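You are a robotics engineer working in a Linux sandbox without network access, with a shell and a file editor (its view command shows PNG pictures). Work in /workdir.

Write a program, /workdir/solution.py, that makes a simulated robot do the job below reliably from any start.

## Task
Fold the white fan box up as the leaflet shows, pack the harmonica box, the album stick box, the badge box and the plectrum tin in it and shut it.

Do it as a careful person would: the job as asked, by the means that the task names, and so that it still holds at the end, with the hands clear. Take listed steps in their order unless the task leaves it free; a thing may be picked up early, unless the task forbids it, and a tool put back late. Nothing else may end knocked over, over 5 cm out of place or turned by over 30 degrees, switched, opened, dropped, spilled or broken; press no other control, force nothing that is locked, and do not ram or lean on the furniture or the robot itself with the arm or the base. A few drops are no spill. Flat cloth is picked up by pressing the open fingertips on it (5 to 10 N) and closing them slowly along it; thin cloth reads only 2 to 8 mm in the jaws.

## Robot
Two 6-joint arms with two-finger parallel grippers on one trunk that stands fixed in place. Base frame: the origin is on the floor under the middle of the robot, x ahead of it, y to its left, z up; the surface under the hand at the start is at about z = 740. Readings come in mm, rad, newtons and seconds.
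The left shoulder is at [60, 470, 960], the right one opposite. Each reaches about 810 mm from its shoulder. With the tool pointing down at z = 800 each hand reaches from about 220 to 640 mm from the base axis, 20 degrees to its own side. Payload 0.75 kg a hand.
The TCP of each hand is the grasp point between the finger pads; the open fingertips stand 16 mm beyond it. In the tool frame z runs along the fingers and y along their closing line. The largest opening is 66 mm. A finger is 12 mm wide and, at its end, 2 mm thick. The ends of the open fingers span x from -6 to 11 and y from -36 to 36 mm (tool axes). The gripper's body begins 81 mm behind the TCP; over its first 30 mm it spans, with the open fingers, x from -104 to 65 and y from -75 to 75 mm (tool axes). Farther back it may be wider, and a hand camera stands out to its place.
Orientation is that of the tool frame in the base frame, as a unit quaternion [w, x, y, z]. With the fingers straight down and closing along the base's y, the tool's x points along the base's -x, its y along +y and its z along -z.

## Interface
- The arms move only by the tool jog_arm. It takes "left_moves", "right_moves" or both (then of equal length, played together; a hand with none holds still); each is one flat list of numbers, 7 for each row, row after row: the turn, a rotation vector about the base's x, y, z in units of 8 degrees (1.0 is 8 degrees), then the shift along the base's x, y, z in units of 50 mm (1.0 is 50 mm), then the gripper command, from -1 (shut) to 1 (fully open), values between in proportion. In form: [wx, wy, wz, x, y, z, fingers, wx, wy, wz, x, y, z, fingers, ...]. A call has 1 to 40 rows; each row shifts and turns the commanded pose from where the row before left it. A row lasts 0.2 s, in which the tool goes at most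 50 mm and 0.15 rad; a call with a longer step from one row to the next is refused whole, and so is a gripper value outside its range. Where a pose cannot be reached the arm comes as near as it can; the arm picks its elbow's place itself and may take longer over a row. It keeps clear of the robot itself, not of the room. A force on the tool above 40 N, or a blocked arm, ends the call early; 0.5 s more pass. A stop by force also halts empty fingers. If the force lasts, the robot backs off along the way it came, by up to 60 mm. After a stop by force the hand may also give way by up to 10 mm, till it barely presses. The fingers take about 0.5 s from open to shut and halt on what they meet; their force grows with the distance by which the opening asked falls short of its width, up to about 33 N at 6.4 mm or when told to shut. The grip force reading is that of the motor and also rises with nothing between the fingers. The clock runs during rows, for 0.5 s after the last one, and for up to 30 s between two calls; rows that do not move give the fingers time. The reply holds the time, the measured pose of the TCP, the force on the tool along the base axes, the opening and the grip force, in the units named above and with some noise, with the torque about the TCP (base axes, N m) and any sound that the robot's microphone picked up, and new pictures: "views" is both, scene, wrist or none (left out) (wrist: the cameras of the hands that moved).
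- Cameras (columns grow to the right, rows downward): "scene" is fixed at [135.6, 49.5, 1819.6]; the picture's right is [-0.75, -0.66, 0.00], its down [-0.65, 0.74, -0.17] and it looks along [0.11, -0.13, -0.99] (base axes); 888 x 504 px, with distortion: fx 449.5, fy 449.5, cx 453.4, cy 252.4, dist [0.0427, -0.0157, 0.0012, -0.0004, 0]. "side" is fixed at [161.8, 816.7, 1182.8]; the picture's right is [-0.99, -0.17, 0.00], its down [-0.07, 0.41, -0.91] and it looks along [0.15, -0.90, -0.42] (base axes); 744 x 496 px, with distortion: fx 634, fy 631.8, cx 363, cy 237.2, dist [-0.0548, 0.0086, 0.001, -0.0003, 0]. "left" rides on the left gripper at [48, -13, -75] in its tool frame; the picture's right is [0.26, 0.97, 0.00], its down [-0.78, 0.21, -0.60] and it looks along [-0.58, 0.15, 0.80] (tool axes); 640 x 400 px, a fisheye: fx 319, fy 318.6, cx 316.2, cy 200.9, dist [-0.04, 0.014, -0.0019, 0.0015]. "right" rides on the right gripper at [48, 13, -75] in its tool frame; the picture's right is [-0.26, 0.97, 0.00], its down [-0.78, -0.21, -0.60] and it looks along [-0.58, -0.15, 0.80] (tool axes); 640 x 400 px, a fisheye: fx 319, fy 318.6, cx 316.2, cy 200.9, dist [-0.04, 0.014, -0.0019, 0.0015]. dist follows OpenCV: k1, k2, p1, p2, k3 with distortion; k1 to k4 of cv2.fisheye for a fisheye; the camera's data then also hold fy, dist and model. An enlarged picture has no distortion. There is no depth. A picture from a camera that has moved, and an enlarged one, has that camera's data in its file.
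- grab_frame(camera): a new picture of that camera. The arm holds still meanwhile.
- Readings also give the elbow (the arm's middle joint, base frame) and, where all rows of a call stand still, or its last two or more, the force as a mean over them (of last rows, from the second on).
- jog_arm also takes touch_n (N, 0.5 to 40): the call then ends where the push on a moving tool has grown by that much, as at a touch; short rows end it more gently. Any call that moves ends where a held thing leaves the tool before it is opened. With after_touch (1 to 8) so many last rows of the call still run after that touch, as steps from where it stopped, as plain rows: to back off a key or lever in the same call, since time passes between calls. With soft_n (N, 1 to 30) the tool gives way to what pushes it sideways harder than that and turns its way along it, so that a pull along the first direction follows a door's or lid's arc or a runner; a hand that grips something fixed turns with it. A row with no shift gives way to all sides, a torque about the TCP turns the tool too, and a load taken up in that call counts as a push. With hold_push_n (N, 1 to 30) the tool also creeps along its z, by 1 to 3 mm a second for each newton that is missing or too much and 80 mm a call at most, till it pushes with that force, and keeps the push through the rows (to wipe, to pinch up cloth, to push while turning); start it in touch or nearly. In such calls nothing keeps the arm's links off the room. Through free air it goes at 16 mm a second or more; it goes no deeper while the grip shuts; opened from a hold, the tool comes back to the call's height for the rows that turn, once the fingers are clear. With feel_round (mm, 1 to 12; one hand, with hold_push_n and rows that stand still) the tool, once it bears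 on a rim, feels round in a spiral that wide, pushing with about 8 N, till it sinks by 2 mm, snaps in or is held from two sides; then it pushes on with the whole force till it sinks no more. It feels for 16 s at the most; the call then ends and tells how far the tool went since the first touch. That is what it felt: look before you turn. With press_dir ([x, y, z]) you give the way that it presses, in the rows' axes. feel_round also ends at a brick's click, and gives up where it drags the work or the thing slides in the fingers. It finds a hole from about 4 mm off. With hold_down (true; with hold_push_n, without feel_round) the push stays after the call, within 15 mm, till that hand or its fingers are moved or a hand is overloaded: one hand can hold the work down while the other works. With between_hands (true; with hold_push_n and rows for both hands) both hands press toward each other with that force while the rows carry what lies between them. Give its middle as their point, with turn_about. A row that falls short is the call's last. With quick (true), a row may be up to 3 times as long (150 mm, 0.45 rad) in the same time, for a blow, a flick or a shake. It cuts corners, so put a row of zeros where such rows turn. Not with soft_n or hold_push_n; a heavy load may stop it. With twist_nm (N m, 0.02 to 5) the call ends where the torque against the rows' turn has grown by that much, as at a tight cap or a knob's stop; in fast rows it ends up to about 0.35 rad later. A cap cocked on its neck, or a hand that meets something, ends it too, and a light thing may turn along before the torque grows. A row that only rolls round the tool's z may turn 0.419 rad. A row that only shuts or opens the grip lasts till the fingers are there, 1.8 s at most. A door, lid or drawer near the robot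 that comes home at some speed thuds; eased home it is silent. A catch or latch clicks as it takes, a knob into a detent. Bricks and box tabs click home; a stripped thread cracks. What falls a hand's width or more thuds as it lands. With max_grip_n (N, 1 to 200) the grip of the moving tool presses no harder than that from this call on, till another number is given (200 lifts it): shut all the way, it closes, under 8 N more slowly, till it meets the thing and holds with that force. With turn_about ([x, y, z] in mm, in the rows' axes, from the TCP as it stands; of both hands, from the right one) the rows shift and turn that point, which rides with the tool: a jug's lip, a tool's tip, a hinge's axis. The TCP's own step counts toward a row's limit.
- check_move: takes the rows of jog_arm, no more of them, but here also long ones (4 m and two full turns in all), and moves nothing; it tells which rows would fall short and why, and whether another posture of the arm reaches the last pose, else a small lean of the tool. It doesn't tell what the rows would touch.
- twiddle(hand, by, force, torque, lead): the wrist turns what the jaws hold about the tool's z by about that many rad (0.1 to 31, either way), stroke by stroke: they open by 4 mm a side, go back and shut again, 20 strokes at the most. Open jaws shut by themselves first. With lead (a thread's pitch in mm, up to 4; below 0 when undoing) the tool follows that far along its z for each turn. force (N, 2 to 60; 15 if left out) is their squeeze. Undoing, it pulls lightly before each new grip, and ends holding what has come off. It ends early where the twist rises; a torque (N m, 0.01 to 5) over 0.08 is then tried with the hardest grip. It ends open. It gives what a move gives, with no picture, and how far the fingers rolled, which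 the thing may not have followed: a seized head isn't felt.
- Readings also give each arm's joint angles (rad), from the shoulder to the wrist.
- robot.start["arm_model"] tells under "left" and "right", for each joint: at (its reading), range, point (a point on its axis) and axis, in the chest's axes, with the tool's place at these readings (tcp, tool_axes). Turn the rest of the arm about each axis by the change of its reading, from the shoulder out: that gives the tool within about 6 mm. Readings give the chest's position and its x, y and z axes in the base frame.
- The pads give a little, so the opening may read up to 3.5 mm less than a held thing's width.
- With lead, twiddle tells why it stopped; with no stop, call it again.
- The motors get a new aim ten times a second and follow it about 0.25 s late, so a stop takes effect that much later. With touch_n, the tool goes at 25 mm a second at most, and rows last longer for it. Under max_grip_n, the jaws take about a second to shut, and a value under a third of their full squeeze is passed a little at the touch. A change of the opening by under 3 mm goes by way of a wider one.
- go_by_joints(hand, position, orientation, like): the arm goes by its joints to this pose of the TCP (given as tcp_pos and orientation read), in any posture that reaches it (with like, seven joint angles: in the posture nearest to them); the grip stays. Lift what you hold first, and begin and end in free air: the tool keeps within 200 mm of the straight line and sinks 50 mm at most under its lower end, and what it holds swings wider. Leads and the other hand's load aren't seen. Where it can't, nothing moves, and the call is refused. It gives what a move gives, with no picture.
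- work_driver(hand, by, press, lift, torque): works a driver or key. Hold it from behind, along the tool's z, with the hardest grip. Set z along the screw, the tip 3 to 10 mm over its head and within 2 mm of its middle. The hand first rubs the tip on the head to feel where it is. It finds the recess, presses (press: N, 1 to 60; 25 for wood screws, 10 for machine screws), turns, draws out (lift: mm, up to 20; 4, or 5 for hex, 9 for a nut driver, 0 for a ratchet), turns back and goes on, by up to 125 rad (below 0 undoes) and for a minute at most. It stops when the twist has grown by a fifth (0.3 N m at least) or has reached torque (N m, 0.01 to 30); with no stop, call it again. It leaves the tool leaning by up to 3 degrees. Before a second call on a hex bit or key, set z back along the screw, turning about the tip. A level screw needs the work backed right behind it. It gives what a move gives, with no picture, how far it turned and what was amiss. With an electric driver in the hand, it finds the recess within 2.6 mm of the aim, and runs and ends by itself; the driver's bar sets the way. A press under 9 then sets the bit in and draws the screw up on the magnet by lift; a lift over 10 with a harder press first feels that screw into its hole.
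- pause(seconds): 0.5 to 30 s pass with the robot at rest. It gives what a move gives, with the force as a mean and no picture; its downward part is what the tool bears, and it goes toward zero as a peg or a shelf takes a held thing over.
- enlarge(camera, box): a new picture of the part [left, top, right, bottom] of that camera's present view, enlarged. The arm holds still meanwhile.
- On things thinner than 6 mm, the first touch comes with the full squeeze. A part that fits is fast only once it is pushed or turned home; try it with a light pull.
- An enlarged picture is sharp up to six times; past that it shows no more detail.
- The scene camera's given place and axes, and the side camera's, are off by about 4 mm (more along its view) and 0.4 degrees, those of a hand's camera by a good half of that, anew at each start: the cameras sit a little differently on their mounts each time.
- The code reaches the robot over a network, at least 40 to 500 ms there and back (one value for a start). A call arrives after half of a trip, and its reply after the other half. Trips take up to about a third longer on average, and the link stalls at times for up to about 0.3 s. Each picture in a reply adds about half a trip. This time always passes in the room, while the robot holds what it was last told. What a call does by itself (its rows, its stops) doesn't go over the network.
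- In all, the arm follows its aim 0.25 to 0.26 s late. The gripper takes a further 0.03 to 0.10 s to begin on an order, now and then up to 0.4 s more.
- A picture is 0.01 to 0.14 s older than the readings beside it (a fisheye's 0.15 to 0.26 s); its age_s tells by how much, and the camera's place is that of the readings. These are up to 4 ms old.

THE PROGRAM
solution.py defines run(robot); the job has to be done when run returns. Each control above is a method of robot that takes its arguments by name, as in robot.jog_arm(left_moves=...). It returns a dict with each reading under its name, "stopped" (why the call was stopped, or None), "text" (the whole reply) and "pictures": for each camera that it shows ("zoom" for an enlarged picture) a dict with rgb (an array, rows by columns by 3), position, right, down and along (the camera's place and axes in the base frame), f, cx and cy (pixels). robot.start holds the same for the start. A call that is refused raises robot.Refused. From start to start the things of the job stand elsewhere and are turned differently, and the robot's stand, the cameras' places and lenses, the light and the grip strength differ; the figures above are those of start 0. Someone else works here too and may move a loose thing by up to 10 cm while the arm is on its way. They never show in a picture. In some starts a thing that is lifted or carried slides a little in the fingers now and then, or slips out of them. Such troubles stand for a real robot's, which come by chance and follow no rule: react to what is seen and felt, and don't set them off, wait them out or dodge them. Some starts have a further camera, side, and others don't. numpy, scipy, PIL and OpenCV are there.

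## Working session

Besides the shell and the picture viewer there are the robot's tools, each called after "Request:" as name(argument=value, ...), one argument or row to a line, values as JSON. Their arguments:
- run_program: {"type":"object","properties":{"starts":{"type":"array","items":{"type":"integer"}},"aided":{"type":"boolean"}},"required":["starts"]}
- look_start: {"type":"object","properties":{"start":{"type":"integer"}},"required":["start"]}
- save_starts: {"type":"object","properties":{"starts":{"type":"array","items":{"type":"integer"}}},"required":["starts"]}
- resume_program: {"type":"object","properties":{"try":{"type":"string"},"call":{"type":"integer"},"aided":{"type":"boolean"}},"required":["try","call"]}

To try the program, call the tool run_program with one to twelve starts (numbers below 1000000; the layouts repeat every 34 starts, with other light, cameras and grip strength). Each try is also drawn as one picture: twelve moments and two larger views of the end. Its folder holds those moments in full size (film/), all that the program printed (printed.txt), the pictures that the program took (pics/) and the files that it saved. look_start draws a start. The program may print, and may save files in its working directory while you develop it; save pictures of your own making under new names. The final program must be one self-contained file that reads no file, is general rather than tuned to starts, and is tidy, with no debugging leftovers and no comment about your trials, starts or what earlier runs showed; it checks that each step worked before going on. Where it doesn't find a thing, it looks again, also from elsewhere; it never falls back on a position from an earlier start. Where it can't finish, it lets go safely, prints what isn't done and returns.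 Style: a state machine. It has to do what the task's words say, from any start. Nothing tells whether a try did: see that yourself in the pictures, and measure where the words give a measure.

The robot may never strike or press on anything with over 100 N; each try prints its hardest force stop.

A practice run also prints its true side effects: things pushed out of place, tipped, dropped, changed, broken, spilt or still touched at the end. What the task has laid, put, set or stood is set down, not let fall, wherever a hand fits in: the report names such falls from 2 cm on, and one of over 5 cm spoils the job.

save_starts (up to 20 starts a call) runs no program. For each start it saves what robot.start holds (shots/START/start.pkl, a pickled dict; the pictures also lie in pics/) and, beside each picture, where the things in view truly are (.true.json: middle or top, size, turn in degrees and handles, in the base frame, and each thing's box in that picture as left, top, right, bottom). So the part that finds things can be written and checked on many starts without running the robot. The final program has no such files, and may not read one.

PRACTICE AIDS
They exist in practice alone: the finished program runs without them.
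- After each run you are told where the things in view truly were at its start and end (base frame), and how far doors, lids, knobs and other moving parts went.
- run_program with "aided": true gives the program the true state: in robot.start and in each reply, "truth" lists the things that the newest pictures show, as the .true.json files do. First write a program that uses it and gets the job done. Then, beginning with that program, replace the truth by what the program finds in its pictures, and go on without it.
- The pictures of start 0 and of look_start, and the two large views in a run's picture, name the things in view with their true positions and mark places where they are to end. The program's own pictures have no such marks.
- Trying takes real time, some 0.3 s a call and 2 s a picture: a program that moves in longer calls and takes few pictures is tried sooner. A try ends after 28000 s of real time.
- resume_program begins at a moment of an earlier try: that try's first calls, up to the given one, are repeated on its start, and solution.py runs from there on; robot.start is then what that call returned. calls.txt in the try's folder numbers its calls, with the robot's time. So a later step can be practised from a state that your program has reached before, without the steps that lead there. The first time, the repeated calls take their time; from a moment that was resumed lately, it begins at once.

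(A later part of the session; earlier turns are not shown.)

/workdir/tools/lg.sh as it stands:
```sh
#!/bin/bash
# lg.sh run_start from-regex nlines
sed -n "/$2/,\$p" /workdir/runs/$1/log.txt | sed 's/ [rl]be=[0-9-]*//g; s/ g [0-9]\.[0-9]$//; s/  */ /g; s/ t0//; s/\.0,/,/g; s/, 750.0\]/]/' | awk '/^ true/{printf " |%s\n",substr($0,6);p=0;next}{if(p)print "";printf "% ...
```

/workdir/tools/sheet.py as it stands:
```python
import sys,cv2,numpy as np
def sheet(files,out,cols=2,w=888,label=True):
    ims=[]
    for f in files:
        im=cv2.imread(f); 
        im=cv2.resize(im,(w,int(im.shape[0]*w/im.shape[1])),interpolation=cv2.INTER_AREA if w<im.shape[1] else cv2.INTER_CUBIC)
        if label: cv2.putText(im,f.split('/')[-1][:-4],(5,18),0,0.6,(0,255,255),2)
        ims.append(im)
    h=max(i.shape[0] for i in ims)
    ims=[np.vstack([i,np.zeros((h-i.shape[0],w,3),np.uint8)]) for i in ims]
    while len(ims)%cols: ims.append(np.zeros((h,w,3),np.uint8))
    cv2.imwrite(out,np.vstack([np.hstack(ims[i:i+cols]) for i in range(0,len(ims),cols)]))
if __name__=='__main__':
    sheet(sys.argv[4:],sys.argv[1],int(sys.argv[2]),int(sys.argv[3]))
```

```bash
cd /workdir; cat src/b.py; cat src/dev.py
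```

```text
# ---------------------------------------------------------------- pictures

def camera_pose(picture):
    axes = np.array([picture["right"], picture["down"], picture["along"]]).T
    return Pose(np.array(picture["position"], float), Rotation.from_matrix(axes).as_matrix())


def white_of(picture):
    """The colour that a camera gives to white things, from a picture with white card in it."""
    rgb = cv2.GaussianBlur(picture["rgb"], (0, 0), 1.5).reshape(-1, 3).astype(float)
    rgb = rgb[(rgb.max(1) < 248) & (rgb[:, 0] < 1.3 * rgb[:, 2]) & (rgb[:, 2] < 1.3 * rgb[:, 0])]
    white = np.median(rgb[rgb.min(1) >= np.percentile(rgb.min(1), 93)], 0)
    return white / white.mean()


def ramp(value, low, high):
    return np.clip((value - low) / (high - low), 0, 1)


def sample(image, uv):
    uv = np.asarray(uv, np.float32)
    flat = uv.reshape(len(uv), -1, 2)
    return cv2.remap(image, flat[..., 0], flat[..., 1], cv2.INTER_LINEAR).reshape(uv.shape[:-1])


class View:
    """A picture, the pose of its camera and, for a hand camera, the arm's posture."""

    def __init__(self, picture, pose, white, hand=None, joints=None, seat=None):
        self.picture, self.pose, self.white = picture, pose, white
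        self.hand, self.joints, self.seat = hand, joints, seat
        self.size = picture["rgb"].shape[1::-1]
        self.cache = {}

    def project(self, points, pose=None):
        x, y, z = np.moveaxis((pose or self.pose).inverse()(points), -1, 0)
        camera, d = self.picture, self.picture.get("dist")
        if camera.get("model") == "fisheye":
            r = np.maximum(np.hypot(x, y), 1e-9)
            a = np.arctan2(r, z)
            k = a * (1 + a**2 * (d[0] + a**2 * (d[1] + a**2 * (d[2] + a**2 * d[3])))) / r
            x, y = x * k, y * k
        else:
            x, y = x / np.maximum(z, 1), y / np.maximum(z, 1)
            if d is not None:
                r = np.minimum(x * x + y * y, 2)
                k = 1 + r * (d[0] + r * (d[1] + r * d[4]))
                x, y = (x * k + 2 * d[2] * x * y + d[3] * (r + 2 * x * x),
                        y * k + 2 * d[3] * x * y + d[2] * (r + 2 * y * y))
        return np.stack([x * camera["f"] + camera["cx"], y * camera.get("fy", camera["f"]) + camera["cy"]], -1)

    def maps(self, colour):
        """How much each pixel has this colour, how much it is background, and the level that steps between them."""
        if colour not in self.cache:
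            rgb = cv2.GaussianBlur(self.picture["rgb"].astype(np.float32), (0, 0), 0.7) / self.white
            r, g, b = np.moveaxis(np.log(rgb + 8), -1, 0)
            lit = ramp(rgb.max(2), 55, 85)
            if colour == "white":
                inside = ramp(r - b, 0.22, 0.12) * ramp(rgb.min(2), 85, 115)
                outside = ramp(r - b, 0.16, 0.26) * ramp(rgb[..., 0], 35, 55)
                level = rgb[..., 2] / 120
            else:
                inside = {"blue": lambda: ramp(b - r, 0.1, 0.5) * ramp(b - g, 0, 0.2),
                          "green": lambda: ramp(g - r, 0.05, 0.35) * ramp(g - b, 0.03, 0.15),
                          "yellow": lambda: ramp(g - b - (r - g), 0.35, 0.7) * ramp(r - g, -0.15, -0.05),
                          "red": lambda: ramp(r - g - 0.6 * (g - b), 0.15, 0.4)}[colour]()
                inside = inside * ramp(rgb.max(2), 22, 36)
                outside, level = (1 - inside) * lit, inside
            self.cache[colour] = [np.ascontiguousarray(m, np.float32) for m in (inside, outside, level)]
        return self.cache[colour]

    def ground(self, colour, corner, shape, step, height):
        """The colour's map as seen from straight above: +1 on it, -1 on background, 0 where hidden."""
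        grid = np.stack([*np.indices(shape) * step + np.reshape(corner, (2, 1, 1)), np.full(shape, height)], -1)
        inside, outside, _ = self.maps(colour)
        return sample(inside - outside, self.project(grid))

    def normals(self, points, along, outward):
        uv = self.project(points)
        tangent = self.project(points + along) - uv
        normal = tangent[:, ::-1] * [1, -1] / np.maximum(np.linalg.norm(tangent, axis=1), 1e-6)[:, None]
        across = ((self.project(points + outward) - uv) * normal).sum(1)
        return uv, normal * np.sign(across)[:, None]

    def steps(self, colour, uv, normal, offsets):
        """How clearly the colour ends at these pixel offsets across each edge."""
        inside, outside, level = self.maps(colour)
        at = uv[:, None] + offsets[..., None] * normal[:, None]
        n = normal[:, None]
        return (np.clip(sample(level, at - n) - sample(level, at + n), 0, None)
                * np.minimum(sample(inside, at - 2 * n), sample(inside, at - 3.5 * n))
                * np.maximum(sample(outside, at + 2 * n), sample(outside, at + 3.5 * n)))

    def match(self, colour, edges, reach):
        """Look for the model's edges within reach (mm) of where they should be."""
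        uv, normal = self.normals(*edges)
        scale = self.picture["f"] / np.linalg.norm(edges[0] - self.pose.p, axis=1)
        count = int(np.clip(reach * np.median(scale), 4, 60))
        span = np.linspace(-1, 1, 2 * count + 1)
        offsets = np.maximum(reach * scale, 2.5)[:, None] * span
        steps = self.steps(colour, uv, normal, offsets)
        best = np.clip((steps * (1 - 0.6 * span**2)).argmax(1), 1, 2 * count - 1)
        rows = np.arange(len(uv))
        a, b, c = (steps[rows, best + k] for k in (-1, 0, 1))
        shift = offsets[rows, best] + (offsets[:, 1] - offsets[:, 0]) * np.clip(
            (c - a) / np.maximum(2 * (2 * b - a - c), 1e-3), -1, 1)
        found = b > 0.12
        inside, outside, _ = self.maps(colour)
        seen = sample(inside + outside, uv[:, None] + np.array([-3, 3])[:, None] * normal[:, None]).min(1) > 0.5
        return Match(found, (uv + shift[:, None] * normal)[found], normal[found], scale[found], int((seen | found).sum()))


@dataclass
class Match:
    found: np.ndarray
    uv: np.ndarray
    normal: np.ndarray
    scale: np.ndarray       # pixels a mm
    seen: int               # edge points that nothing hides

    def misfit(self, uv):
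        """Distances from the model's edge points, in units of their uncertainty."""
        return ((uv - self.uv) * self.normal).sum(1) / np.hypot(0.6, 0.4 * self.scale)


def fit(views, colour, model, spread, reaches, camera=lambda view, x: view.pose):
    """Parameters, expected within spread of zero, that lay a model's edges on those in the views.

    model(x, eye) gives the edges that show from eye and a function that places their points for
    other parameters. Returns the parameters, the matches and the share of visible edges that agree.
    """
    x = np.zeros(len(spread))
    for reach in reaches:
        pairs = []
        for view in views:
            placed = View(view.picture, camera(view, x), view.white)
            placed.cache = view.cache
            edges, place = model(x, placed.pose.p)
            if len(edges[0]):
                pairs.append((view, placed.match(colour, edges, reach), place))

        def misfit(x):
            return np.concatenate([[]] + [match.misfit(view.project(place(x)[match.found], camera(view, x)))
                                          for view, match, place in pairs])

        def residuals(x, soft=max(1.0, reach / 4)):
            e = misfit(x) / soft
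            return np.concatenate([soft * np.sign(e) * np.sqrt(np.log1p(e * e)) / 2, x / spread])

        x = least_squares(residuals, x, x_scale=spread, max_nfev=8, method="trf").x
    agree = int((abs(misfit(x)) < 2.5).sum())
    return x, agree, agree / max(1, sum(match.seen for _, match, _ in pairs))


# ---------------------------------------------------------------- the card

CARD = 3.0      # thickness


def mirrored(half):
    return half + [(-x, y) for x, y in half[::-1]]


class Panel:
    """A piece of the blank: its outline when flat, and the crease on which it turns upward."""

    def __init__(self, parent, pivot, axis, outline):
        self.parent, self.pivot, self.axis = parent, vec(*pivot, CARD / 2), axis
        self.outline = np.array(outline, float)
        if cv2.contourArea(self.outline.astype(np.float32), True) < 0:
            self.outline = self.outline[::-1]
        ends = list(zip(self.outline, np.roll(self.outline, -1, 0)))
        self.inward = np.array([[*unit((a[1] - b[1], b[0] - a[0])), 0] for a, b in ends])
        points = [(a + (b - a) * (i + 0.5) / n, k) for k, (a, b) in enumerate(ends)
                  for n in [int(norm(b - a) / 5)] for i in range(n)]
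        self.points = np.array([[*p, CARD / 2] for p, _ in points]).reshape(-1, 3)
        self.outward = -self.inward[[k for _, k in points]]

    def holds(self, points):
        """Which points of the flat blank lie on this panel, whose outline is all but convex."""
        return (((points[:, None, :2] - self.outline) * self.inward[:, :2]).sum(2) > -0.3).all(1)


def blank_panels():
    """The panels by name; +1 in a name is the side away from the robot, -1 the near side."""
    panels = {"floor": Panel(None, (0, 0), X, mirrored([(89, -71), (89, 72)])),
              "front": Panel("floor", (0, -71), -X, mirrored([(90, -122), (90, -71)])),
              "top": Panel("front", (0, -122), -X, mirrored([(85.2, -129), (85.5, -122)])),
              "inner": Panel("top", (0, -129), -X, mirrored([(82.6, -178.2), (85.2, -129)])),
              "back": Panel("floor", (0, 72), X, mirrored([(88.7, 72), (88.7, 123)])),
              "lid": Panel("back", (0, 123), X, mirrored([(85, 123), (85, 256)])),
              "flap": Panel("lid", (0, 256), X, mirrored([(79, 256), (67.3, 297.7)]))}
    for s in (1, -1):
        def side(*outline):
            return [(s * x, y) for x, y in outline]
        panels["tab", s] = Panel("inner", (0, -178.2), -X, side((33.5, -181.3), (63.8, -181.3), (67, -178.2), (31, -178.2)))
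        panels["side", s] = Panel("floor", (s * 89, 0), -s * Y, side((89, -68.2), (139.4, -68.2), (139.4, 68.6), (89, 68.6)))
        panels["front ear", s] = Panel(("side", s), (0, -68.2), -X, side(
            (92.2, -68.2), (92.2, -128), (127.4, -128), (137.4, -108.4), (137.4, -68.2)))
        panels["back ear", s] = Panel(("side", s), (0, 68.6), X, side(
            (92.3, 68.6), (92.3, 126), (127.5, 126), (137.6, 105.4), (137.4, 68.6)))
        panels["wing", s] = Panel("lid", (s * 84.5, 0), -s * Y, side(
            (85, 128.6), (92.2, 130.3), (101, 135.7), (109.7, 145.2), (117.7, 157.3), (127, 175.3), (127, 232), (85, 248)))
    return panels


PANELS = blank_panels()


@dataclass
class Box:
    """Where the card is, and by how much each crease is folded."""
    pose: Pose
    angles: dict = field(default_factory=dict)

    def folded(self, angles):
        return Box(self.pose, {**self.angles, **angles})

    def frames(self):
        frames = {None: self.pose}
        for name, panel in PANELS.items():
            frames[name] = frames[panel.parent]
            if self.angles.get(name):
                R = turn(panel.axis, self.angles[name])
                frames[name] = frames[name] @ Pose(panel.pivot - R @ panel.pivot, R)
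        del frames[None]
        return frames

    def corners(self):
        return np.vstack([frame(np.insert(PANELS[name].outline, 2, CARD, 1)) for name, frame in self.frames().items()])

    def edges(self, eye, names=None):
        """The borders of the white faces that show from eye, and a function that places them on another Box."""
        frames, parts = self.frames(), []
        for name in names or PANELS:
            panel, sight = PANELS[name], frames[name].inverse()(eye)
            if abs(sight[2]) > 0.08 * norm(sight[:2] - panel.outline.mean(0)):
                parts.append((name, panel.points + Z * np.sign(sight[2]) * CARD / 2, panel.outward))
        if not parts:
            return (np.zeros((0, 3)),) * 3, None

        def place(box):
            frames = box.frames()
            return np.vstack([frames[name](points) for name, points, _ in parts])

        points = place(self)
        outward = np.vstack([out @ frames[name].R.T for name, _, out in parts])
        along = np.vstack([np.cross(Z, out) @ frames[name].R.T for name, _, out in parts])
        keep = np.ones(len(points), bool)
        for name, frame in frames.items():
            origin, target = frame.inverse()(eye), frame.inverse()(points + 1.5 * outward)
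            way = target - origin
            t = (CARD / 2 + np.sign(origin[2]) * CARD / 2 - origin[2]) / np.where(abs(way[:, 2]) > 1e-6, way[:, 2], 1e-6)
            behind = (t - 1) * np.linalg.norm(way, axis=1)
            keep &= ~(PANELS[name].holds(origin + t[:, None] * way) & (t > 0) & (behind < 6))
        return (points[keep], along[keep], outward[keep]), lambda box: place(box)[keep]


def with_margin(points, margin):
    return np.vstack([points + margin * way for way in (X, -X, Y, -Y)])


def on_board(pose, x):
    """A pose shifted by x[0], x[1] and turned by x[2] about the upright."""
    return pose.nudged(vec(x[0], x[1], 0, 0, 0, x[2]))


def search_box(view, box, within, turns):
    """The box, shifted and turned to where its silhouette best covers the white in a view from above."""
    step, best = 3.0, (-np.inf, None)
    for angle in turns:
        trial = Box(on_board(box.pose, (0, 0, angle)), box.angles)
        shadows = []
        for name, frame in trial.frames().items():
            way = frame(np.insert(PANELS[name].outline, 2, CARD, 1)) - view.pose.p
            shadows.append((view.pose.p + way * (box.pose.p[2] + CARD - view.pose.p[2]) / way[:, 2:])[:, :2])
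        low, high = np.vstack(shadows).min(0) - 24, np.vstack(shadows).max(0) + 24
        mask = np.zeros(((high - low) / step).astype(int), np.uint8)
        for shadow in shadows:
            cv2.fillPoly(mask, [np.round((shadow - low)[:, ::-1] / step * 16).astype(np.int32)], 1, shift=4)
        template = 2.5 * (mask - cv2.dilate(mask, np.ones((11, 11), np.uint8)).astype(np.float32)) + mask
        count = int(within / step)
        ground = view.ground("white", low - count * step, np.add(mask.shape, 2 * count), step, box.pose.p[2] + CARD)
        _, score, _, (j, i) = cv2.minMaxLoc(cv2.matchTemplate(ground, template, cv2.TM_CCORR))
        if score > best[0]:
            best = score, Box(Pose(trial.pose.p + step * vec(i - count, j - count, 0), trial.pose.R), box.angles)
    return best[1]


def fit_box(view, box, creases=(), panels=None, reaches=(12, 6, 3, 2)):
    """The box laid on its edges in a view, with the named creases free, and how well it agrees."""
    def changed(x):
        return Box(on_board(box.pose, x), {**box.angles, **{
            name: box.angles.get(name, 0) + change for name, change in zip(creases, x[3:])}})

    def model(x, eye):
        edges, place = changed(x).edges(eye, panels)
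        return edges, lambda x: place(changed(x))

    x, count, share = fit([view], "white", model, vec(15, 15, 4, *[12] * len(creases)), reaches)
    return changed(x), count, share


def white_share(view, box, angles):
    """How much white shows where the box would reach beyond its silhouette if it had these angles."""
    def silhouette(box):
        mask = np.zeros(view.size[::-1], np.uint8)
        for name, frame in box.frames().items():
            cv2.fillPoly(mask, [view.project(frame(np.insert(PANELS[name].outline, 2, CARD, 1))).astype(np.int32)], 1)
        return mask

    margin = int(8 * view.picture["f"] / norm(box.pose.p - view.pose.p)) + 1
    beyond = silhouette(box.folded(angles)) > cv2.dilate(silhouette(box), np.ones((margin, margin), np.uint8))
    white, background, _ = (m[beyond].sum() for m in view.maps("white"))
    return white / (white + background + 0.05 * beyond.sum() + 20)


def board_far_edge(view, blank):
    """The X, in the frame of the blank where it first lay, at which the brown board gives way to the table."""
    xs, ys = np.arange(130.0, 215), np.r_[-330:-220:4, 270:450:4]
    uv = view.project(blank.pose(np.stack([*np.meshgrid(xs, ys, indexing="ij"), np.zeros((len(xs), len(ys)))], -1)))
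    red = sample(view.picture["rgb"][..., 0].astype(np.float32), uv)
    return xs[4:-4][np.median(red[8:] - red[:-8], axis=1).argmax()]


def calibrate(rig, blank, above, views):
    """Fit the arms' joint offsets, the cameras' mounts and the blank's place to views of the flat blank."""
    def changed(x):
        return Box(blank.pose.nudged(vec(*x[:3], 0, 0, x[3])))

    def unpack(x, hand):
        first = 10 + 12 * HANDS.index(hand)
        arm = rig.arms[hand]
        return arm.offset + np.radians(x[first:first + 6]), arm.mount + x[first + 6:first + 12]

    def camera(view, x):
        if view.hand is None:
            return view.pose.nudged(x[4:10])
        offset, mount = unpack(x, view.hand)
        return rig.arms[view.hand].chain.forward(view.joints + offset) @ view.seat.nudged(mount)

    def model(x, eye):
        edges, place = changed(x).edges(eye)
        points = changed(x).pose.inverse()(edges[0])
        return edges, lambda x: changed(x).pose(points)

    spread = vec(15, 15, 0.5, 2, 4, 4, 6, 0.4, 0.4, 0.4, *[2, 2, 2, 2, 2, 2, 2, 2, 2.5, 0.25, 0.25, 0.25] * 2)
    x, _, share = fit([above, *views], "white", model, spread, (30, 20, 12, 7, 4, 2.5), camera)
    rig.scene_fix = camera(above, x) @ camera_pose(above.picture).inverse()
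    for hand, arm in rig.arms.items():
        arm.offset, arm.mount = unpack(x, hand)
    return changed(x), share


# ---------------------------------------------------------------- the things to pack

@dataclass(eq=False)
class Thing:
    name: str
    colour: str
    size: tuple             # along its x, y and z as it lies; the jaws close along its y
    round: bool = False

    def toppled(self):
        """The same thing rolled over onto its long side, or back."""
        return replace(self, size=(self.size[0], self.size[2], self.size[1]))

    def edges(self, pose, eye):
        """Its coloured outline as seen from eye, and the same points in its own frame."""
        half, sight = vec(*self.size) / 2 - 0.2, pose.inverse()(eye)
        if self.round:
            outward = np.array([[*cos_sin(a), 0] for a in range(0, 360, 8)])
            points, along = outward * half + Z * half, np.cross(Z, outward)
        else:
            rows = []
            for k, (i, j) in enumerate(((1, 2), (2, 0), (0, 1))):
                for a, b in ((1, 1), (1, -1), (-1, 1), (-1, -1)):
                    first, second = a * sight[i] > half[i], b * sight[j] > half[j]
                    if first != second:
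                        u, v, w = a * np.eye(3)[i], b * np.eye(3)[j], np.eye(3)[k]
                        rows += [((u + v) * half + t * w, w, v if first else u)
                                 for t in np.arange(2 - half[k], half[k] - 1, 3)]
            points, along, outward = np.swapaxes(rows, 0, 1)
        return (pose(points), along @ pose.R.T, outward @ pose.R.T), points

    def footprint(self, pose):
        x, y = self.size[0] / 2, self.size[1] / 2
        rim = ([(x * c, y * n) for c, n in map(cos_sin, range(0, 360, 30))] if self.round
               else [(a * x, b * y) for a in (-1, -0.5, 0, 0.5, 1) for b in (-1, 1)])
        return pose(np.insert(np.array(rim, float), 2, 0, 1))


def search_thing(view, thing, around, within):
    """A thing's rough pose on the level of around, from the patch of its colour that is nearest its size."""
    step, (length, width, height) = 1.5, thing.size
    corner = around[:2] - within
    ground = view.ground(thing.colour, corner, (2 * np.asarray(within) / step).astype(int), step, around[2] + height)
    mask = cv2.morphologyEx((ground > 0.2).astype(np.uint8), cv2.MORPH_CLOSE, np.ones((7, 7), np.uint8))
    cv2.drawContours(mask, cv2.findContours(mask, cv2.RETR_EXTERNAL, cv2.CHAIN_APPROX_SIMPLE)[0], -1, 1, -1)
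    mask = cv2.morphologyEx(mask, cv2.MORPH_OPEN, np.ones((3, 3), np.uint8))
    best = 0.75, None
    for contour in cv2.findContours(mask, cv2.RETR_EXTERNAL, cv2.CHAIN_APPROX_SIMPLE)[0]:
        a, b, c, _ = cv2.boxPoints(cv2.minAreaRect(contour))[:, ::-1] * step + corner
        short, long = sorted((b - a, c - b), key=norm)
        error = abs(np.log(norm(long) / (length + 2))) + abs(np.log(norm(short) / (width + 3)))
        if error < best[0]:
            best = error, Pose(vec(*(a + c) / 2, around[2] + height / 2), rot(Z * np.arctan2(long[1], long[0])))
    return best[1]


def fit_thing(views, thing, pose, spread=(10, 10, 3, 10, 10, 10), reaches=(9, 5, 3, 2)):
    """A thing's pose laid on its outline in the views, and how well it agrees."""
    def model(x, eye):
        edges, points = thing.edges(pose.nudged(x), eye)
        return edges, lambda x: pose.nudged(x)(points)

    x, count, share = fit(views, thing.colour, model, vec(*spread), reaches)
    return pose.nudged(x), count, share


HARMONICA = Thing("harmonica box", "blue", (104, 32, 22))
ALBUM = Thing("album stick box", "yellow", (70, 30, 18))
BADGES = Thing("badge box", "green", (44, 44, 18))
TIN = Thing("plectrum tin", "red", (49, 49, 18), round=True)
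THINGS = (HARMONICA, ALBUM, BADGES, TIN)


# ======== development only
import pickle, sys, base64, time, os, copyreg
np.set_printoptions(precision=1, suppress=True, linewidth=200)
LOG = open('log.txt', 'w')
def log(*a): print(*a, file=LOG, flush=True)
def short(k): return ''.join(w[0] for w in k.replace('white fan box ', '').split())
def mine(k): return k if isinstance(k, str) else ''.join(w[0] for w in k[0].split()) + '+-'[k[1] < 0]
class Spy:
    def __init__(s, robot, n=0):
        s.r = robot; s.n = n; s.start = robot.start; s.Refused = robot.Refused; s.truth = {}; s.t = 0
    def __getattr__(s, name):
        def f(**kw):
            try: r = getattr(s.r, name)(**kw)
            except s.Refused as e: log('REFUSED', name, e); raise
            s.n += 1; s.t = r.get('time_s', s.t); s.grip = {h: r.get(h + '_grasp_force') for h in HANDS}
            if r.get('truth') and r.get('pictures'): s.truth = {t['name']: t for t in r['truth']}; s.all.update(s.truth)
            if r['stopped'] or 'out of reach' in r['text']: log('  STOP', r['stopped'], [l for l in r['text'].splitlines() if 'reach' in l])
            for l in r['text'].splitlines():
                if 'heard' in l: log('  ', l)
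            return r
        return f
    all = {}
    def state(s):
        b = s.truth.get('white fan box')
        return (f"{b['centre']} {b['yaw']} t{b.get('tilt')} " if b else '') + ' '.join(f"{short(k)}={t['now']:.0f}" for k, t in s.truth.items() if abs(t.get('now', 0)) >= 1)
def caller(skip=('go', 'move', 'dev_move', '<listcomp>')):
    f = sys._getframe(2)
    while f.f_code.co_name in skip: f = f.f_back
    return f.f_code.co_name, f.f_lineno
_move = Rig.move
def dev_move(self, rest=0, settle=False, loaded=False, **ways):
    name, line = caller()
    parts = [ways]
    if name in SPLIT and not settle:
        k = SPLIT[name]; parts = [{h: w[i:i + k] or [Aim()] for h, w in ways.items()} for i in range(0, max(map(len, ways.values())), k)]
    for i, part in enumerate(parts):
        try: _move(self, rest if i == len(parts) - 1 else 0, settle, loaded, **part)
        finally:
            for h in part:
                a = self.arms[h]; B = JOB.box.pose if JOB.box else Pose(ZERO, np.eye(3))
                log(f'[{self.robot.n}] {self.robot.t:.0f}s {name}:{line} {h[0]}', B.inverse()(a.pose.p), 'err', a.error @ B.R, 'F', a.force, 'w', a.opening, 'g', self.robot.grip.get(h))
        if name in SPLIT or name in TRACE:
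            self.robot.grab_frame(camera='scene'); log('      true', self.robot.state())
            if name in SHOTS: shot(self, SHOTS[name])
def shot(rig, spec):
    cam, p, r = spec; c = SIDE if cam == 'side' else rig.scene
    if c is None: return
    uv = View(c, camera_pose(c), None).project(JOB.box.pose(vec(*p)) + r * np.vstack([np.eye(3), -np.eye(3)])); box = np.clip([uv.min(0), uv.max(0)], 0, c['rgb'].shape[1::-1]).astype(int)
    if (box[1] - box[0]).min() > 16: rig.robot.enlarge(camera=cam, box=box.ravel().tolist())
Rig.move = dev_move
_fit_box = fit_box; FITS = []
def fit_box(*a, **k):
    r = _fit_box(*a, **k); FITS.append(f'{r[1]}/{r[2]:.2f}'); return r
_look = Bench.look
def look(self, *expected):
    FITS.clear(); t = time.process_time()
    try: _look(self, *expected)
    finally:
        b = self.box; log(f'[{self.rig.robot.n}] look', b.pose.p[:2], f'{np.degrees(rotvec(b.pose.R)[2]):.1f}', ' '.join(f'{mine(k)}={v:.0f}' for k, v in b.angles.items() if v and k not in self.locked), *FITS, f'cpu {time.process_time() - t:.1f}'); log('      true', self.rig.robot.state())
        if self.view is not None and DRAW:
            im = self.view.picture['rgb'].copy()
            for u in self.view.project(b.edges(self.view.pose.p)[0][0]): cv2.circle(im, tuple(np.round(u * 16).astype(int).tolist()), 14, (255, 0, 0), -1, cv2.LINE_AA, 4)
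            cv2.imwrite(f'look{self.rig.robot.n:04d}.jpg', im[:, :, ::-1])
Bench.look = look
_ws = white_share
def white_share(view, box, angles):
    r = _ws(view, box, angles); log('   white share', angles, round(float(r), 2)); return r
def said(cls, name):
    old = getattr(cls, name)
    def f(self, thing, *a, **k):
        r = old(self, thing, *a, **k); t = self.rig.robot.all.get(thing.name, {})
        log(f'   {name} {thing.name} {thing.size[2]}', *(('None',) if r is None else (r.p, f'yaw {np.degrees(np.arctan2(r.R[1, 0], r.R[0, 0])):.0f} tilt', np.degrees(r.R[:2, 2]))), '| true', t.get('centre'), t.get('yaw'), t.get('tilt')); return r
    setattr(cls, name, f)
said(Packer, 'find'); said(Packer, 'sight'); said(Packer, 'choose_parking')
_cl = Packer.check_load
def check_load(self):
    g = self.carrying[2]; _cl(self); d = self.carrying[2] @ g.inverse(); log('   load', d.p, np.degrees(rotvec(d.R)))
Packer.check_load = check_load
class Stop(Exception): pass
class P(pickle.Pickler):
    def persistent_id(s, o):
        if isinstance(o, Spy): return 'robot'
        if isinstance(o, View): return 'none'
        if isinstance(o, Thing): return o.name
        if isinstance(o, np.ndarray) and o.size > 100000: return 'img %d %d' % o.shape[:2]
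        if isinstance(o, type) and globals().get(o.__name__) is o and o.__name__ in ('Pose', 'Aim', 'Arm', 'Chain', 'Rig', 'Box', 'Job'): return 'cls ' + o.__name__
class U(pickle.Unpickler):
    def persistent_load(s, k):
        if k.startswith('img'): return np.zeros((*map(int, k.split()[1:]), 3), np.uint8)
        if k.startswith('cls'): return globals()[k[4:]]
        return {'robot': s.spy, 'none': None, **{t.name: t for t in THINGS}}[k]
def staged(name):
    old = getattr(Job, name)
    def f(self):
        n = self.rig.robot.n
        with open(f'state_{n:04d}_{name}.pkl', 'wb') as o: P(o).dump((name, n, self, SIDE))
        log(f'=== {name} [{n}] {self.rig.robot.t:.0f}s')
        if name == UNTIL: raise Stop
        try: return old(self)
        except Fault as e:
            log('FAULT', e); self.nf = getattr(self, 'nf', 0) + 1
            if self.nf > MAXF: print('fault', name, e); self.rig.robot.grab_frame(camera='scene'); log('      true', self.rig.robot.state()); raise Stop
            raise
    setattr(Job, name, f)
for _n in STATES: staged(_n)
def run(robot):
    global JOB, SIDE
    import io, zlib
    spy = Spy(robot)
    if RESUME:
        u = U(io.BytesIO(zlib.decompress(base64.b64decode(RESUME)))); u.spy = spy; state, spy.n, JOB, SIDE = u.load(); JOB.nf = 0
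        for k, v in Job.__new__(Job).__dict__.items(): JOB.__dict__.setdefault(k, v)
    else: JOB = Job(spy); state = 'survey'; SIDE = robot.start['pictures'].get('side')
    try: JOB.run(state)
    except Stop: pass
    log('END', spy.n, spy.t, spy.state())
```

```bash
cd /workdir; tools/lg.sh 064_start10 '=== shut' 60 200; ls runs/064_start10 runs/064_start10/film
```

```text
=== shut [306] 552s
[307] look [402.4 -78.6] -0.0 back=18 flap=28 lid=6 131/0.70 89/0.52 98/0.38 98/0.38 187/0.64 188/0.64 cpu 0.7 | [400, -74] 0.0 llw=86 lfe=90 ls=89 lf=47 wt=83 fw=90 iw=96 rfe=90
[308] 560s shut_lid:1220 l [ 2.3 305.4 28.3] err [ 2.3 0.4 -1.7] F [-1.4 0.4 0.1] w 0.0 g 24.7
[308] 560s shut_lid:1220 r [ 0.4 -89.5 44.5] err [ 0.4 -0.6 0.4] F [-1.5 -0.2 1.2] w 50.7
[309] 563s shut_lid:1222 l [ -1.6 240.1 40.5] err [-1.6 0.5 1.8] F [-0.5 1. -1.9] w 0.0 g 24.9
[309] 563s shut_lid:1222 r [ -1.4 -75.9 44.3] err [-1.4 1.5 0.1] F [-0.7 -0.6 1. ] w 50.7
[310] 569s shut_lid:1223 l [ 0.5 51.3 63.8] err [0.5 1.9 2. ] F [-1.3 3.7 3.1] w 64.2
[311] 574s shut_lid:1226 r [ -1. -58.7 78.9] err [-1. -4.2 -3.8] F [-2. -6.6 -2.1] w 51.1
[312] 575s shut_lid:1228 l [ 0.2 49.3 63.4] err [0.2 1.5 5.4] F [-4.3 8.6 9.7] w 64.2
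[312] 575s shut_lid:1228 r [ -1.2 -55.3 69.5] err [-1.2 1.6 -0.6] F [ 2.8 -1.7 -0.5] w 51.2
[313] 576s shut_lid:1229 l [ 0.7 45.7 63. ] err [ 0.7 -0.9 9.9] F [-4.7 8.6 9.4] w 64.2
[313] 576s shut_lid:1229 r [ -1.7 -56.9 61.8] err [-1.7 1. -2.3] F [ 1.4 -2.9 -2.3] w 51.2
[314] 579s shut_lid:1230 r [ -2. -93.1 74. ] err [-2. 0.8 -2.1] F [ 1.8 1. -2.1] w 50.8
[315] 580s shut_lid:1231 l [ 0.9 42.6 60. ] err [ 0.9 -2.3 10.1] F [-3.1 6.5 7.9] w 60.7
[316] 582s shut_lid:1232 l [-2.1 56.1 89.8] err [-2.1 1.1 1.1] F [ 1.2 -0.9 -1.1] w 63.8
[317] 583s retire:881 l [ -2.8 57.5 130.1] err [-2.8 2.5 0.1] F [ 0.5 0.1 -1.4] w 63.8
[319] 587s retire:881 r [ -0.3 -96.4 129. ] err [-0.3 -2.6 -1. ] F [ 0.4 -0.9 -2. ] w 50.9
[321] look [402.6 -90.7] 0.2 back=48 flap=52 lid=35 87/0.49 104/0.51 152/0.61 110/0.56 76/0.27 67/0.23 cpu 0.7 | [399, -86] 1.0 lfe=90 ls=89 llw=86 wt=83 fw=90 iw=96 lf=50 l=36 rfe=90
FAULT the lid has sprung open again
[322] 591s retire:881 l [-321.5 323.6 210.8] err [-0.2 1.6 -0.2] F [ 0.2 -2.1 0.1] w 63.8
[324] 593s retire:881 r [-323.1 -139.5 210.6] err [ 0.1 -1.5 -0.4] F [0.8 1.7 0.6] w 50.9
=== shut [325] 594s
[326] look [402.8 -90.7] 0.2 back=99 flap=90 lid=69 123/0.88 124/0.90 82/0.34 109/0.55 75/0.26 65/0.22 cpu 0.7 | [399, -86] 1.0 lfe=90 ls=89 llw=86 wt=83 fw=90 iw=96 lf=50 l=36 rfe=90
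[327] 598s press_lid:1237 r [ 3.1 -45.4 88.1] err [ 3.1 -3.4 0.1] F [1.2 0.5 0.6] w 64.9
[328] 601s press_lid:1238 r [ 0.5 -43. 53.1] err [ 0.5 -1. -0.9] F [0.6 0.8 1.5] w 64.9
[329] 603s press_lid:1240 r [ -0.9 -43. 78. ] err [-0.9 -1. -2. ] F [-0.7 -1.7 -1.8] w 64.9
[330] 604s retire:881 r [ -0.7 -43.4 128.3] err [-0.7 -1.4 -1.7] F [ 0.4 0.2 -1.5] w 64.9
[332] look [402.7 -91. ] 0.1 back=99 flap=90 lid=69 125/0.87 126/0.87 83/0.35 108/0.54 76/0.32 67/0.21 cpu 0.7 | [399, -86] 1.0 lfe=90 ls=89 llw=86 wt=83 fw=90 iw=96 lf=50 l=36 rfe=90
END 332 606.1 [399, -86] 1.0 lfe=90 ls=89 llw=86 wt=83 fw=90 iw=96 lf=50 l=36 rfe=90
runs/064_start10:
calls.txt
film
film.png
log.txt
look0005.jpg
look0038.jpg
look0042.jpg
look0051.jpg
look0054.jpg
look0056.jpg
look0067.jpg
look0078.jpg
look0085.jpg
look0088.jpg
look0091.jpg
look0098.jpg
look0101.jpg
look0104.jpg
look0118.jpg
look0128.jpg
look0139.jpg
look0140.jpg
look0144.jpg
look0147.jpg
look0159.jpg
look0162.jpg
look0164.jpg
look0175.jpg
look0177.jpg
look0188.jpg
look0190.jpg
look0193.jpg
look0196.jpg
look0209.jpg
look0210.jpg
look0225.jpg
look0233.jpg
look0248.jpg
look0256.jpg
look0271.jpg
look0279.jpg
look0294.jpg
look0302.jpg
look0307.jpg
look0321.jpg
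look0326.jpg
look0332.jpg
pics
printed.txt
solution.py
state_0000_survey.pkl
state_0005_calibrate.pkl
state_0041_clear.pkl
state_0041_plan.pkl
state_0050_sides.pkl
state_0078_front_ears.pkl
state_0085_back_ears.pkl
state_0098_front.pkl
state_0118_roll.pkl
state_0139_lock.pkl
state_0143_tuck.pkl
state_0154_wings.pkl
state_0190_back.pkl
state_0209_pack.pkl
state_0232_pack.pkl
state_0255_pack.pkl
state_0278_pack.pkl
state_0301_pack.pkl
state_0306_shut.pkl
state_0325_shut.pkl

runs/064_start10/film:
00_0s.png
01_22s.png
02_59s.png
03_61s.png
04_101s.png
05_132s.png
06_188s.png
07_242s.png
08_345s.png
09_435s.png
10_574s.png
11_606s.png
```

```bash
cd /workdir; tools/lg.sh 064_start28 '=== shut' 45 200; grep -E 'find|sight' runs/064_start28/log.txt | tail -6; ls runs/064_start28 | tail -22
```

```text
=== shut [329] 576s
[330] look [401.3 -74.4] -0.8 back=15 flap=42 lid=2 104/0.53 134/0.59 116/0.38 116/0.38 223/0.73 221/0.72 cpu 0.7 | [398, -75] -1.0 llw=88 lfe=90 ls=89 lf=47 wt=86 fw=90 iw=93 rfe=90
[331] 584s shut_lid:1220 l [ 1.2 307.7 31. ] err [1.2 2.7 1. ] F [-1.8 1. 1.1] w 0.0 g 23.0
[331] 584s shut_lid:1220 r [ 0.1 -89.6 43.8] err [ 0.1 -0.7 -0.3] F [-0.2 -0.4 2.3] w 50.7
[332] 587s shut_lid:1222 l [ -0.4 238.2 37.5] err [-0.4 -1.5 -1.2] F [-0.3 -0.1 -2. ] w 0.0 g 23.2
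[332] 587s shut_lid:1222 r [ -0.2 -76. 45.1] err [-0.2 1.4 0.9] F [-2.8 -1.4 0.8] w 50.7
[333] 593s shut_lid:1223 l [ 1.6 51.3 58.7] err [ 1.6 2. -3.1] F [-1.2 4.1 2.8] w 64.1
[334] 598s shut_lid:1226 r [ -1.6 -55.8 81. ] err [-1.6 -1.2 -1.6] F [-1.9 -5.5 2.3] w 51.0
[335] 599s shut_lid:1228 l [-5.4 46.7 55.3] err [-5.4 -1.1 -2.7] F [-3.5 5.5 4.2] w 64.0
[335] 599s shut_lid:1228 r [ -2.1 -54.2 70.9] err [-2.1 2.7 0.8] F [ 0.6 -4.2 1.3] w 51.0
[336] 600s shut_lid:1229 l [-4.7 45.7 51.5] err [-4.7 -0.9 -1.6] F [-5. 8. 5.2] w 63.8
[336] 600s shut_lid:1229 r [ -1.1 -57.2 63.5] err [-1.1 0.7 -0.6] F [ 0.8 -4. -0.4] w 51.0
[337] 602s shut_lid:1230 r [ -0.9 -92.9 75.7] err [-0.9 0.9 -0.4] F [ 2.4 0.8 -1.2] w 51.0
[338] 604s shut_lid:1231 l [-4.5 43.1 47.3] err [-4.5 -1.8 -2.6] F [-3. 5.3 3.5] w 61.3
[339] 606s shut_lid:1232 l [-2.7 54.2 83.4] err [-2.7 -0.8 -5.3] F [-0.5 0.5 -2.2] w 65.1
[340] 607s retire:881 l [ -2.4 54.6 124.2] err [-2.4 -0.4 -5.8] F [-0.5 -0.2 -1.4] w 65.1
[342] 611s retire:881 r [ -2.4 -94.8 130.4] err [-2.4 -0.9 0.4] F [-0.5 -0.6 -1.5] w 51.0
[344] look [401.5 -77.7] -0.1 back=85 flap=90 lid=90 143/0.88 143/0.88 86/0.34 87/0.24 81/0.29 84/0.29 cpu 0.6 | [399, -78] 0.0 lfe=90 llw=88 ls=89 wt=86 lf=91 fw=89 iw=93 l=87 rfe=90
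[345] 617s press_lid:1237 r [ 0.7 -45.2 87.5] err [ 0.7 -3.2 -0.5] F [0.3 0. 0.7] w 64.8
[346] 620s press_lid:1238 r [ 1.8 -43.1 62.8] err [ 1.8 -1.1 8.8] F [-3. -4.1 19.3] w 64.7
[347] 622s press_lid:1240 r [ 1. -43.6 78.7] err [ 1. -1.6 -1.3] F [-0.6 -1.2 -2.3] w 64.9
FAULT the lid does not go down flush
[348] 623s retire:881 l [-322.6 309.5 210.2] err [-0.7 2.2 -0.8] F [-0.2 -0.8 0. ] w 65.1
[350] 626s recover:1565 r [ 0.5 -42.8 103.5] err [-0.9 0.5 -1.2] F [-0.7 0. -2.1] w 64.9
[351] 627s retire:881 r [ -0.4 -43. 169.7] err [-1.8 0.2 -0.3] F [ 0.4 -0.2 -2.3] w 64.9
=== shut [352] 629s
[353] look [401.7 -77.3] -0.0 back=85 flap=90 lid=90 140/0.91 140/0.91 86/0.35 89/0.25 81/0.26 83/0.26 cpu 0.6 | [399, -78] 0.0 lfe=90 llw=88 ls=89 wt=86 lf=91 fw=89 iw=93 l=88 rfe=90
[354] 633s press_lid:1237 r [ 2.5 -44.8 86.2] err [ 2.5 -2.8 -1.8] F [0. 0.9 0.9] w 64.9
[355] 636s press_lid:1238 r [ 1.2 -44.1 62.9] err [ 1.2 -2.1 8.9] F [-3.3 -3.2 16.8] w 64.9
[356] 638s press_lid:1240 r [ 0.1 -43.8 79.8] err [ 0.1 -1.8 -0.2] F [-0.6 -0.7 -1.4] w 64.9
FAULT the lid does not go down flush
[357] 639s retire:881 l [-322.6 309.8 210.2] err [-0.6 2.8 -0.8] F [ 0.3 -0.3 0.1] w 65.1
[359] 641s recover:1565 r [ -1.6 -43.6 105.2] err [-1.8 -0.1 -0.4] F [ 0.4 -0.7 -1.2] w 64.9
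[360] 643s retire:881 r [ -2.1 -44. 169.5] err [-2.4 -0.4 -0.5] F [ 0.3 0.3 -1.8] w 64.9
=== shut [361] 645s
[362] look [401.9 -77.1] -0.1 back=85 flap=90 lid=90 142/0.91 142/0.91 86/0.35 115/0.29 84/0.27 84/0.27 cpu 0.6 | [399, -77] 0.0 lfe=90 llw=88 ls=89 wt=86 lf=91 fw=89 iw=93 l=88 rfe=90
[363] 649s press_lid:1237 r [ 2.6 -45.1 88.5] err [ 2.6 -3.1 0.5] F [0.6 0.5 1.2] w 64.9
[364] 652s press_lid:1238 r [ 1.1 -43.2 63.2] err [ 1.1 -1.2 9.2] F [-1.5 -2.8 18.7] w 65.6
[365] 654s press_lid:1240 r [ 0.1 -43.9 76.5] err [ 0.1 -1.9 -3.5] F [ 0.2 0.4 -2.4] w 64.8
FAULT the lid does not go down flush
[366] 655s retire:881 l [-323. 309.5 210.3] err [-0.7 2.9 -0.7] F [-0.4 -0.3 -0.3] w 65.1
[368] 657s recover:1565 r [ -0.5 -44.3 99.8] err [-0.6 -1. -2.5] F [-1. -0.8 -1.7] w 64.8
[369] 659s retire:881 r [ -1. -44.1 167.8] err [-1.1 -0.8 -2.2] F [-0.9 -1.5 -1.9] w 64.8
=== shut [370] 661s
[371] look [402. -76.9] -0.1 back=85 flap=90 lid=90 145/0.93 144/0.92 89/0.36 118/0.30 86/0.27 87/0.28 cpu 0.7 | [399, -77] 0.0 lfe=90 llw=88 ls=89 wt=86 lf=91 fw=89 iw=93 l=88 rfe=90
   sight plectrum tin 18 [249.5 250.2 754.6] yaw 45 tilt [2.1 8.3] | true [246.0, 250.0, 758.0] -91.0 0
   find plectrum tin 18 [451.9 -93.8 758.2] yaw 0 tilt [-2.7  0.3] | true [449.0, -96.0, 761.0] -25.0 0
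   find harmonica box 22 [406.7 -28.7 760.1] yaw -0 tilt [ 0.5 -0.4] | true [403.0, -30.0, 763.0] 180.0 0
   find album stick box 18 [399.  -96.7 757.9] yaw 87 tilt [-2.4  0.2] | true [395.0, -98.0, 761.0] -93.0 0
   find badge box 18 [353.2 -85.4 758. ] yaw -1 tilt [-0.1 -0.7] | true [349.0, -87.0, 761.0] 89.0 0
   find plectrum tin 18 [451.9 -93.8 758.2] yaw 27 tilt [-2.7  0.4] | true [449.0, -96.0, 761.0] -25.0 0
state_0005_calibrate.pkl
state_0041_clear.pkl
state_0041_plan.pkl
state_0067_sides.pkl
state_0101_front_ears.pkl
state_0110_back_ears.pkl
state_0123_front.pkl
state_0143_roll.pkl
state_0162_lock.pkl
state_0166_tuck.pkl
state_0177_wings.pkl
state_0213_back.pkl
state_0232_pack.pkl
state_0255_pack.pkl
state_0278_pack.pkl
state_0301_pack.pkl
state_0324_pack.pkl
state_0329_shut.pkl
state_0352_shut.pkl
state_0361_shut.pkl
state_0370_shut.pkl
state_0379_shut.pkl
```

```bash
cd /workdir; python3 tools/sheet.py /tmp/s.png 3 600 runs/064_start10/look0307.jpg runs/064_start10/film/10_574s.png runs/064_start10/look0326.jpg runs/064_start28/look0330.jpg runs/064_start28/look0353.jpg runs/064_start28/film/11_*.png; for r in 064_start*; do :; done; for d in runs/064_start*; do echo $d; grep -A1 -E 'look.*back=' $d/log.txt | grep true | tail -1 | cut -c1-250; done; cat runs/064_start10/printed.txt | tail -30 | cut -c1-400
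```

```text
runs/064_start1
      true [408.0, -101.0, 750.0] 1.0 t0 ls=89 llw=88 lfe=90 wt=84 lf=87 fw=90 lbe=90 iw=96 l=92 bw=88
runs/064_start10
      true [399.0, -86.0, 750.0] 1.0 t0 lfe=90 ls=89 llw=86 wt=83 fw=90 iw=96 lbe=92 lf=50 l=36 rfe=90
runs/064_start13
      true [405.0, -84.0, 750.0] 1.0 t0 lfe=90 ls=89 llw=88 wt=83 fw=90 lf=87 iw=96 lbe=90 l=92 bw=88
runs/064_start17
runs/064_start18
      true [405.0, -85.0, 750.0] 0.0 t0 lfe=90 ls=89 llw=88 wt=85 fw=90 lf=87 iw=94 lbe=90 l=92 rfe=90
runs/064_start20
      true [400.0, -100.0, 750.0] 0.0 t0 ls=89 llw=88 lfe=90 wt=85 lf=88 fw=90 iw=94 lbe=90 l=92
runs/064_start24
      true [396.0, -110.0, 750.0] -1.0 t0 ls=89 llw=88 lfe=90 wt=84 lf=87 fw=90 lbe=90 iw=95 l=93 bw=88
runs/064_start28
      true [399.0, -77.0, 750.0] 0.0 t0 lfe=90 llw=88 ls=89 wt=86 lf=91 fw=89 iw=93 lbe=89 l=88 rfe=90
runs/064_start30
      true [400.0, -88.0, 750.0] -1.0 t0 lfe=90 ls=89 llw=88 wt=85 lf=88 fw=90 iw=94 lbe=90 l=91 rfe=90
runs/064_start32
      true [409.0, -94.0, 750.0] 2.0 t0 ls=89 llw=88 lfe=90 wt=86 lbe=90 lf=88 fw=89 iw=93 l=92 bw=88
runs/064_start5
      true [396.0, -88.0, 750.0] -1.0 t0 lfe=90 ls=89 llw=88 wt=85 fw=90 lf=87 iw=94 lbe=90 l=92
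runs/064_start6
      true [389.0, -88.0, 750.0] 0.0 t0 lfe=90 ls=89 llw=88 wt=81 fw=90 lf=87 iw=98 lbe=90 l=92
shut: the lid has sprung open again
The box is folded, packed and shut.
```

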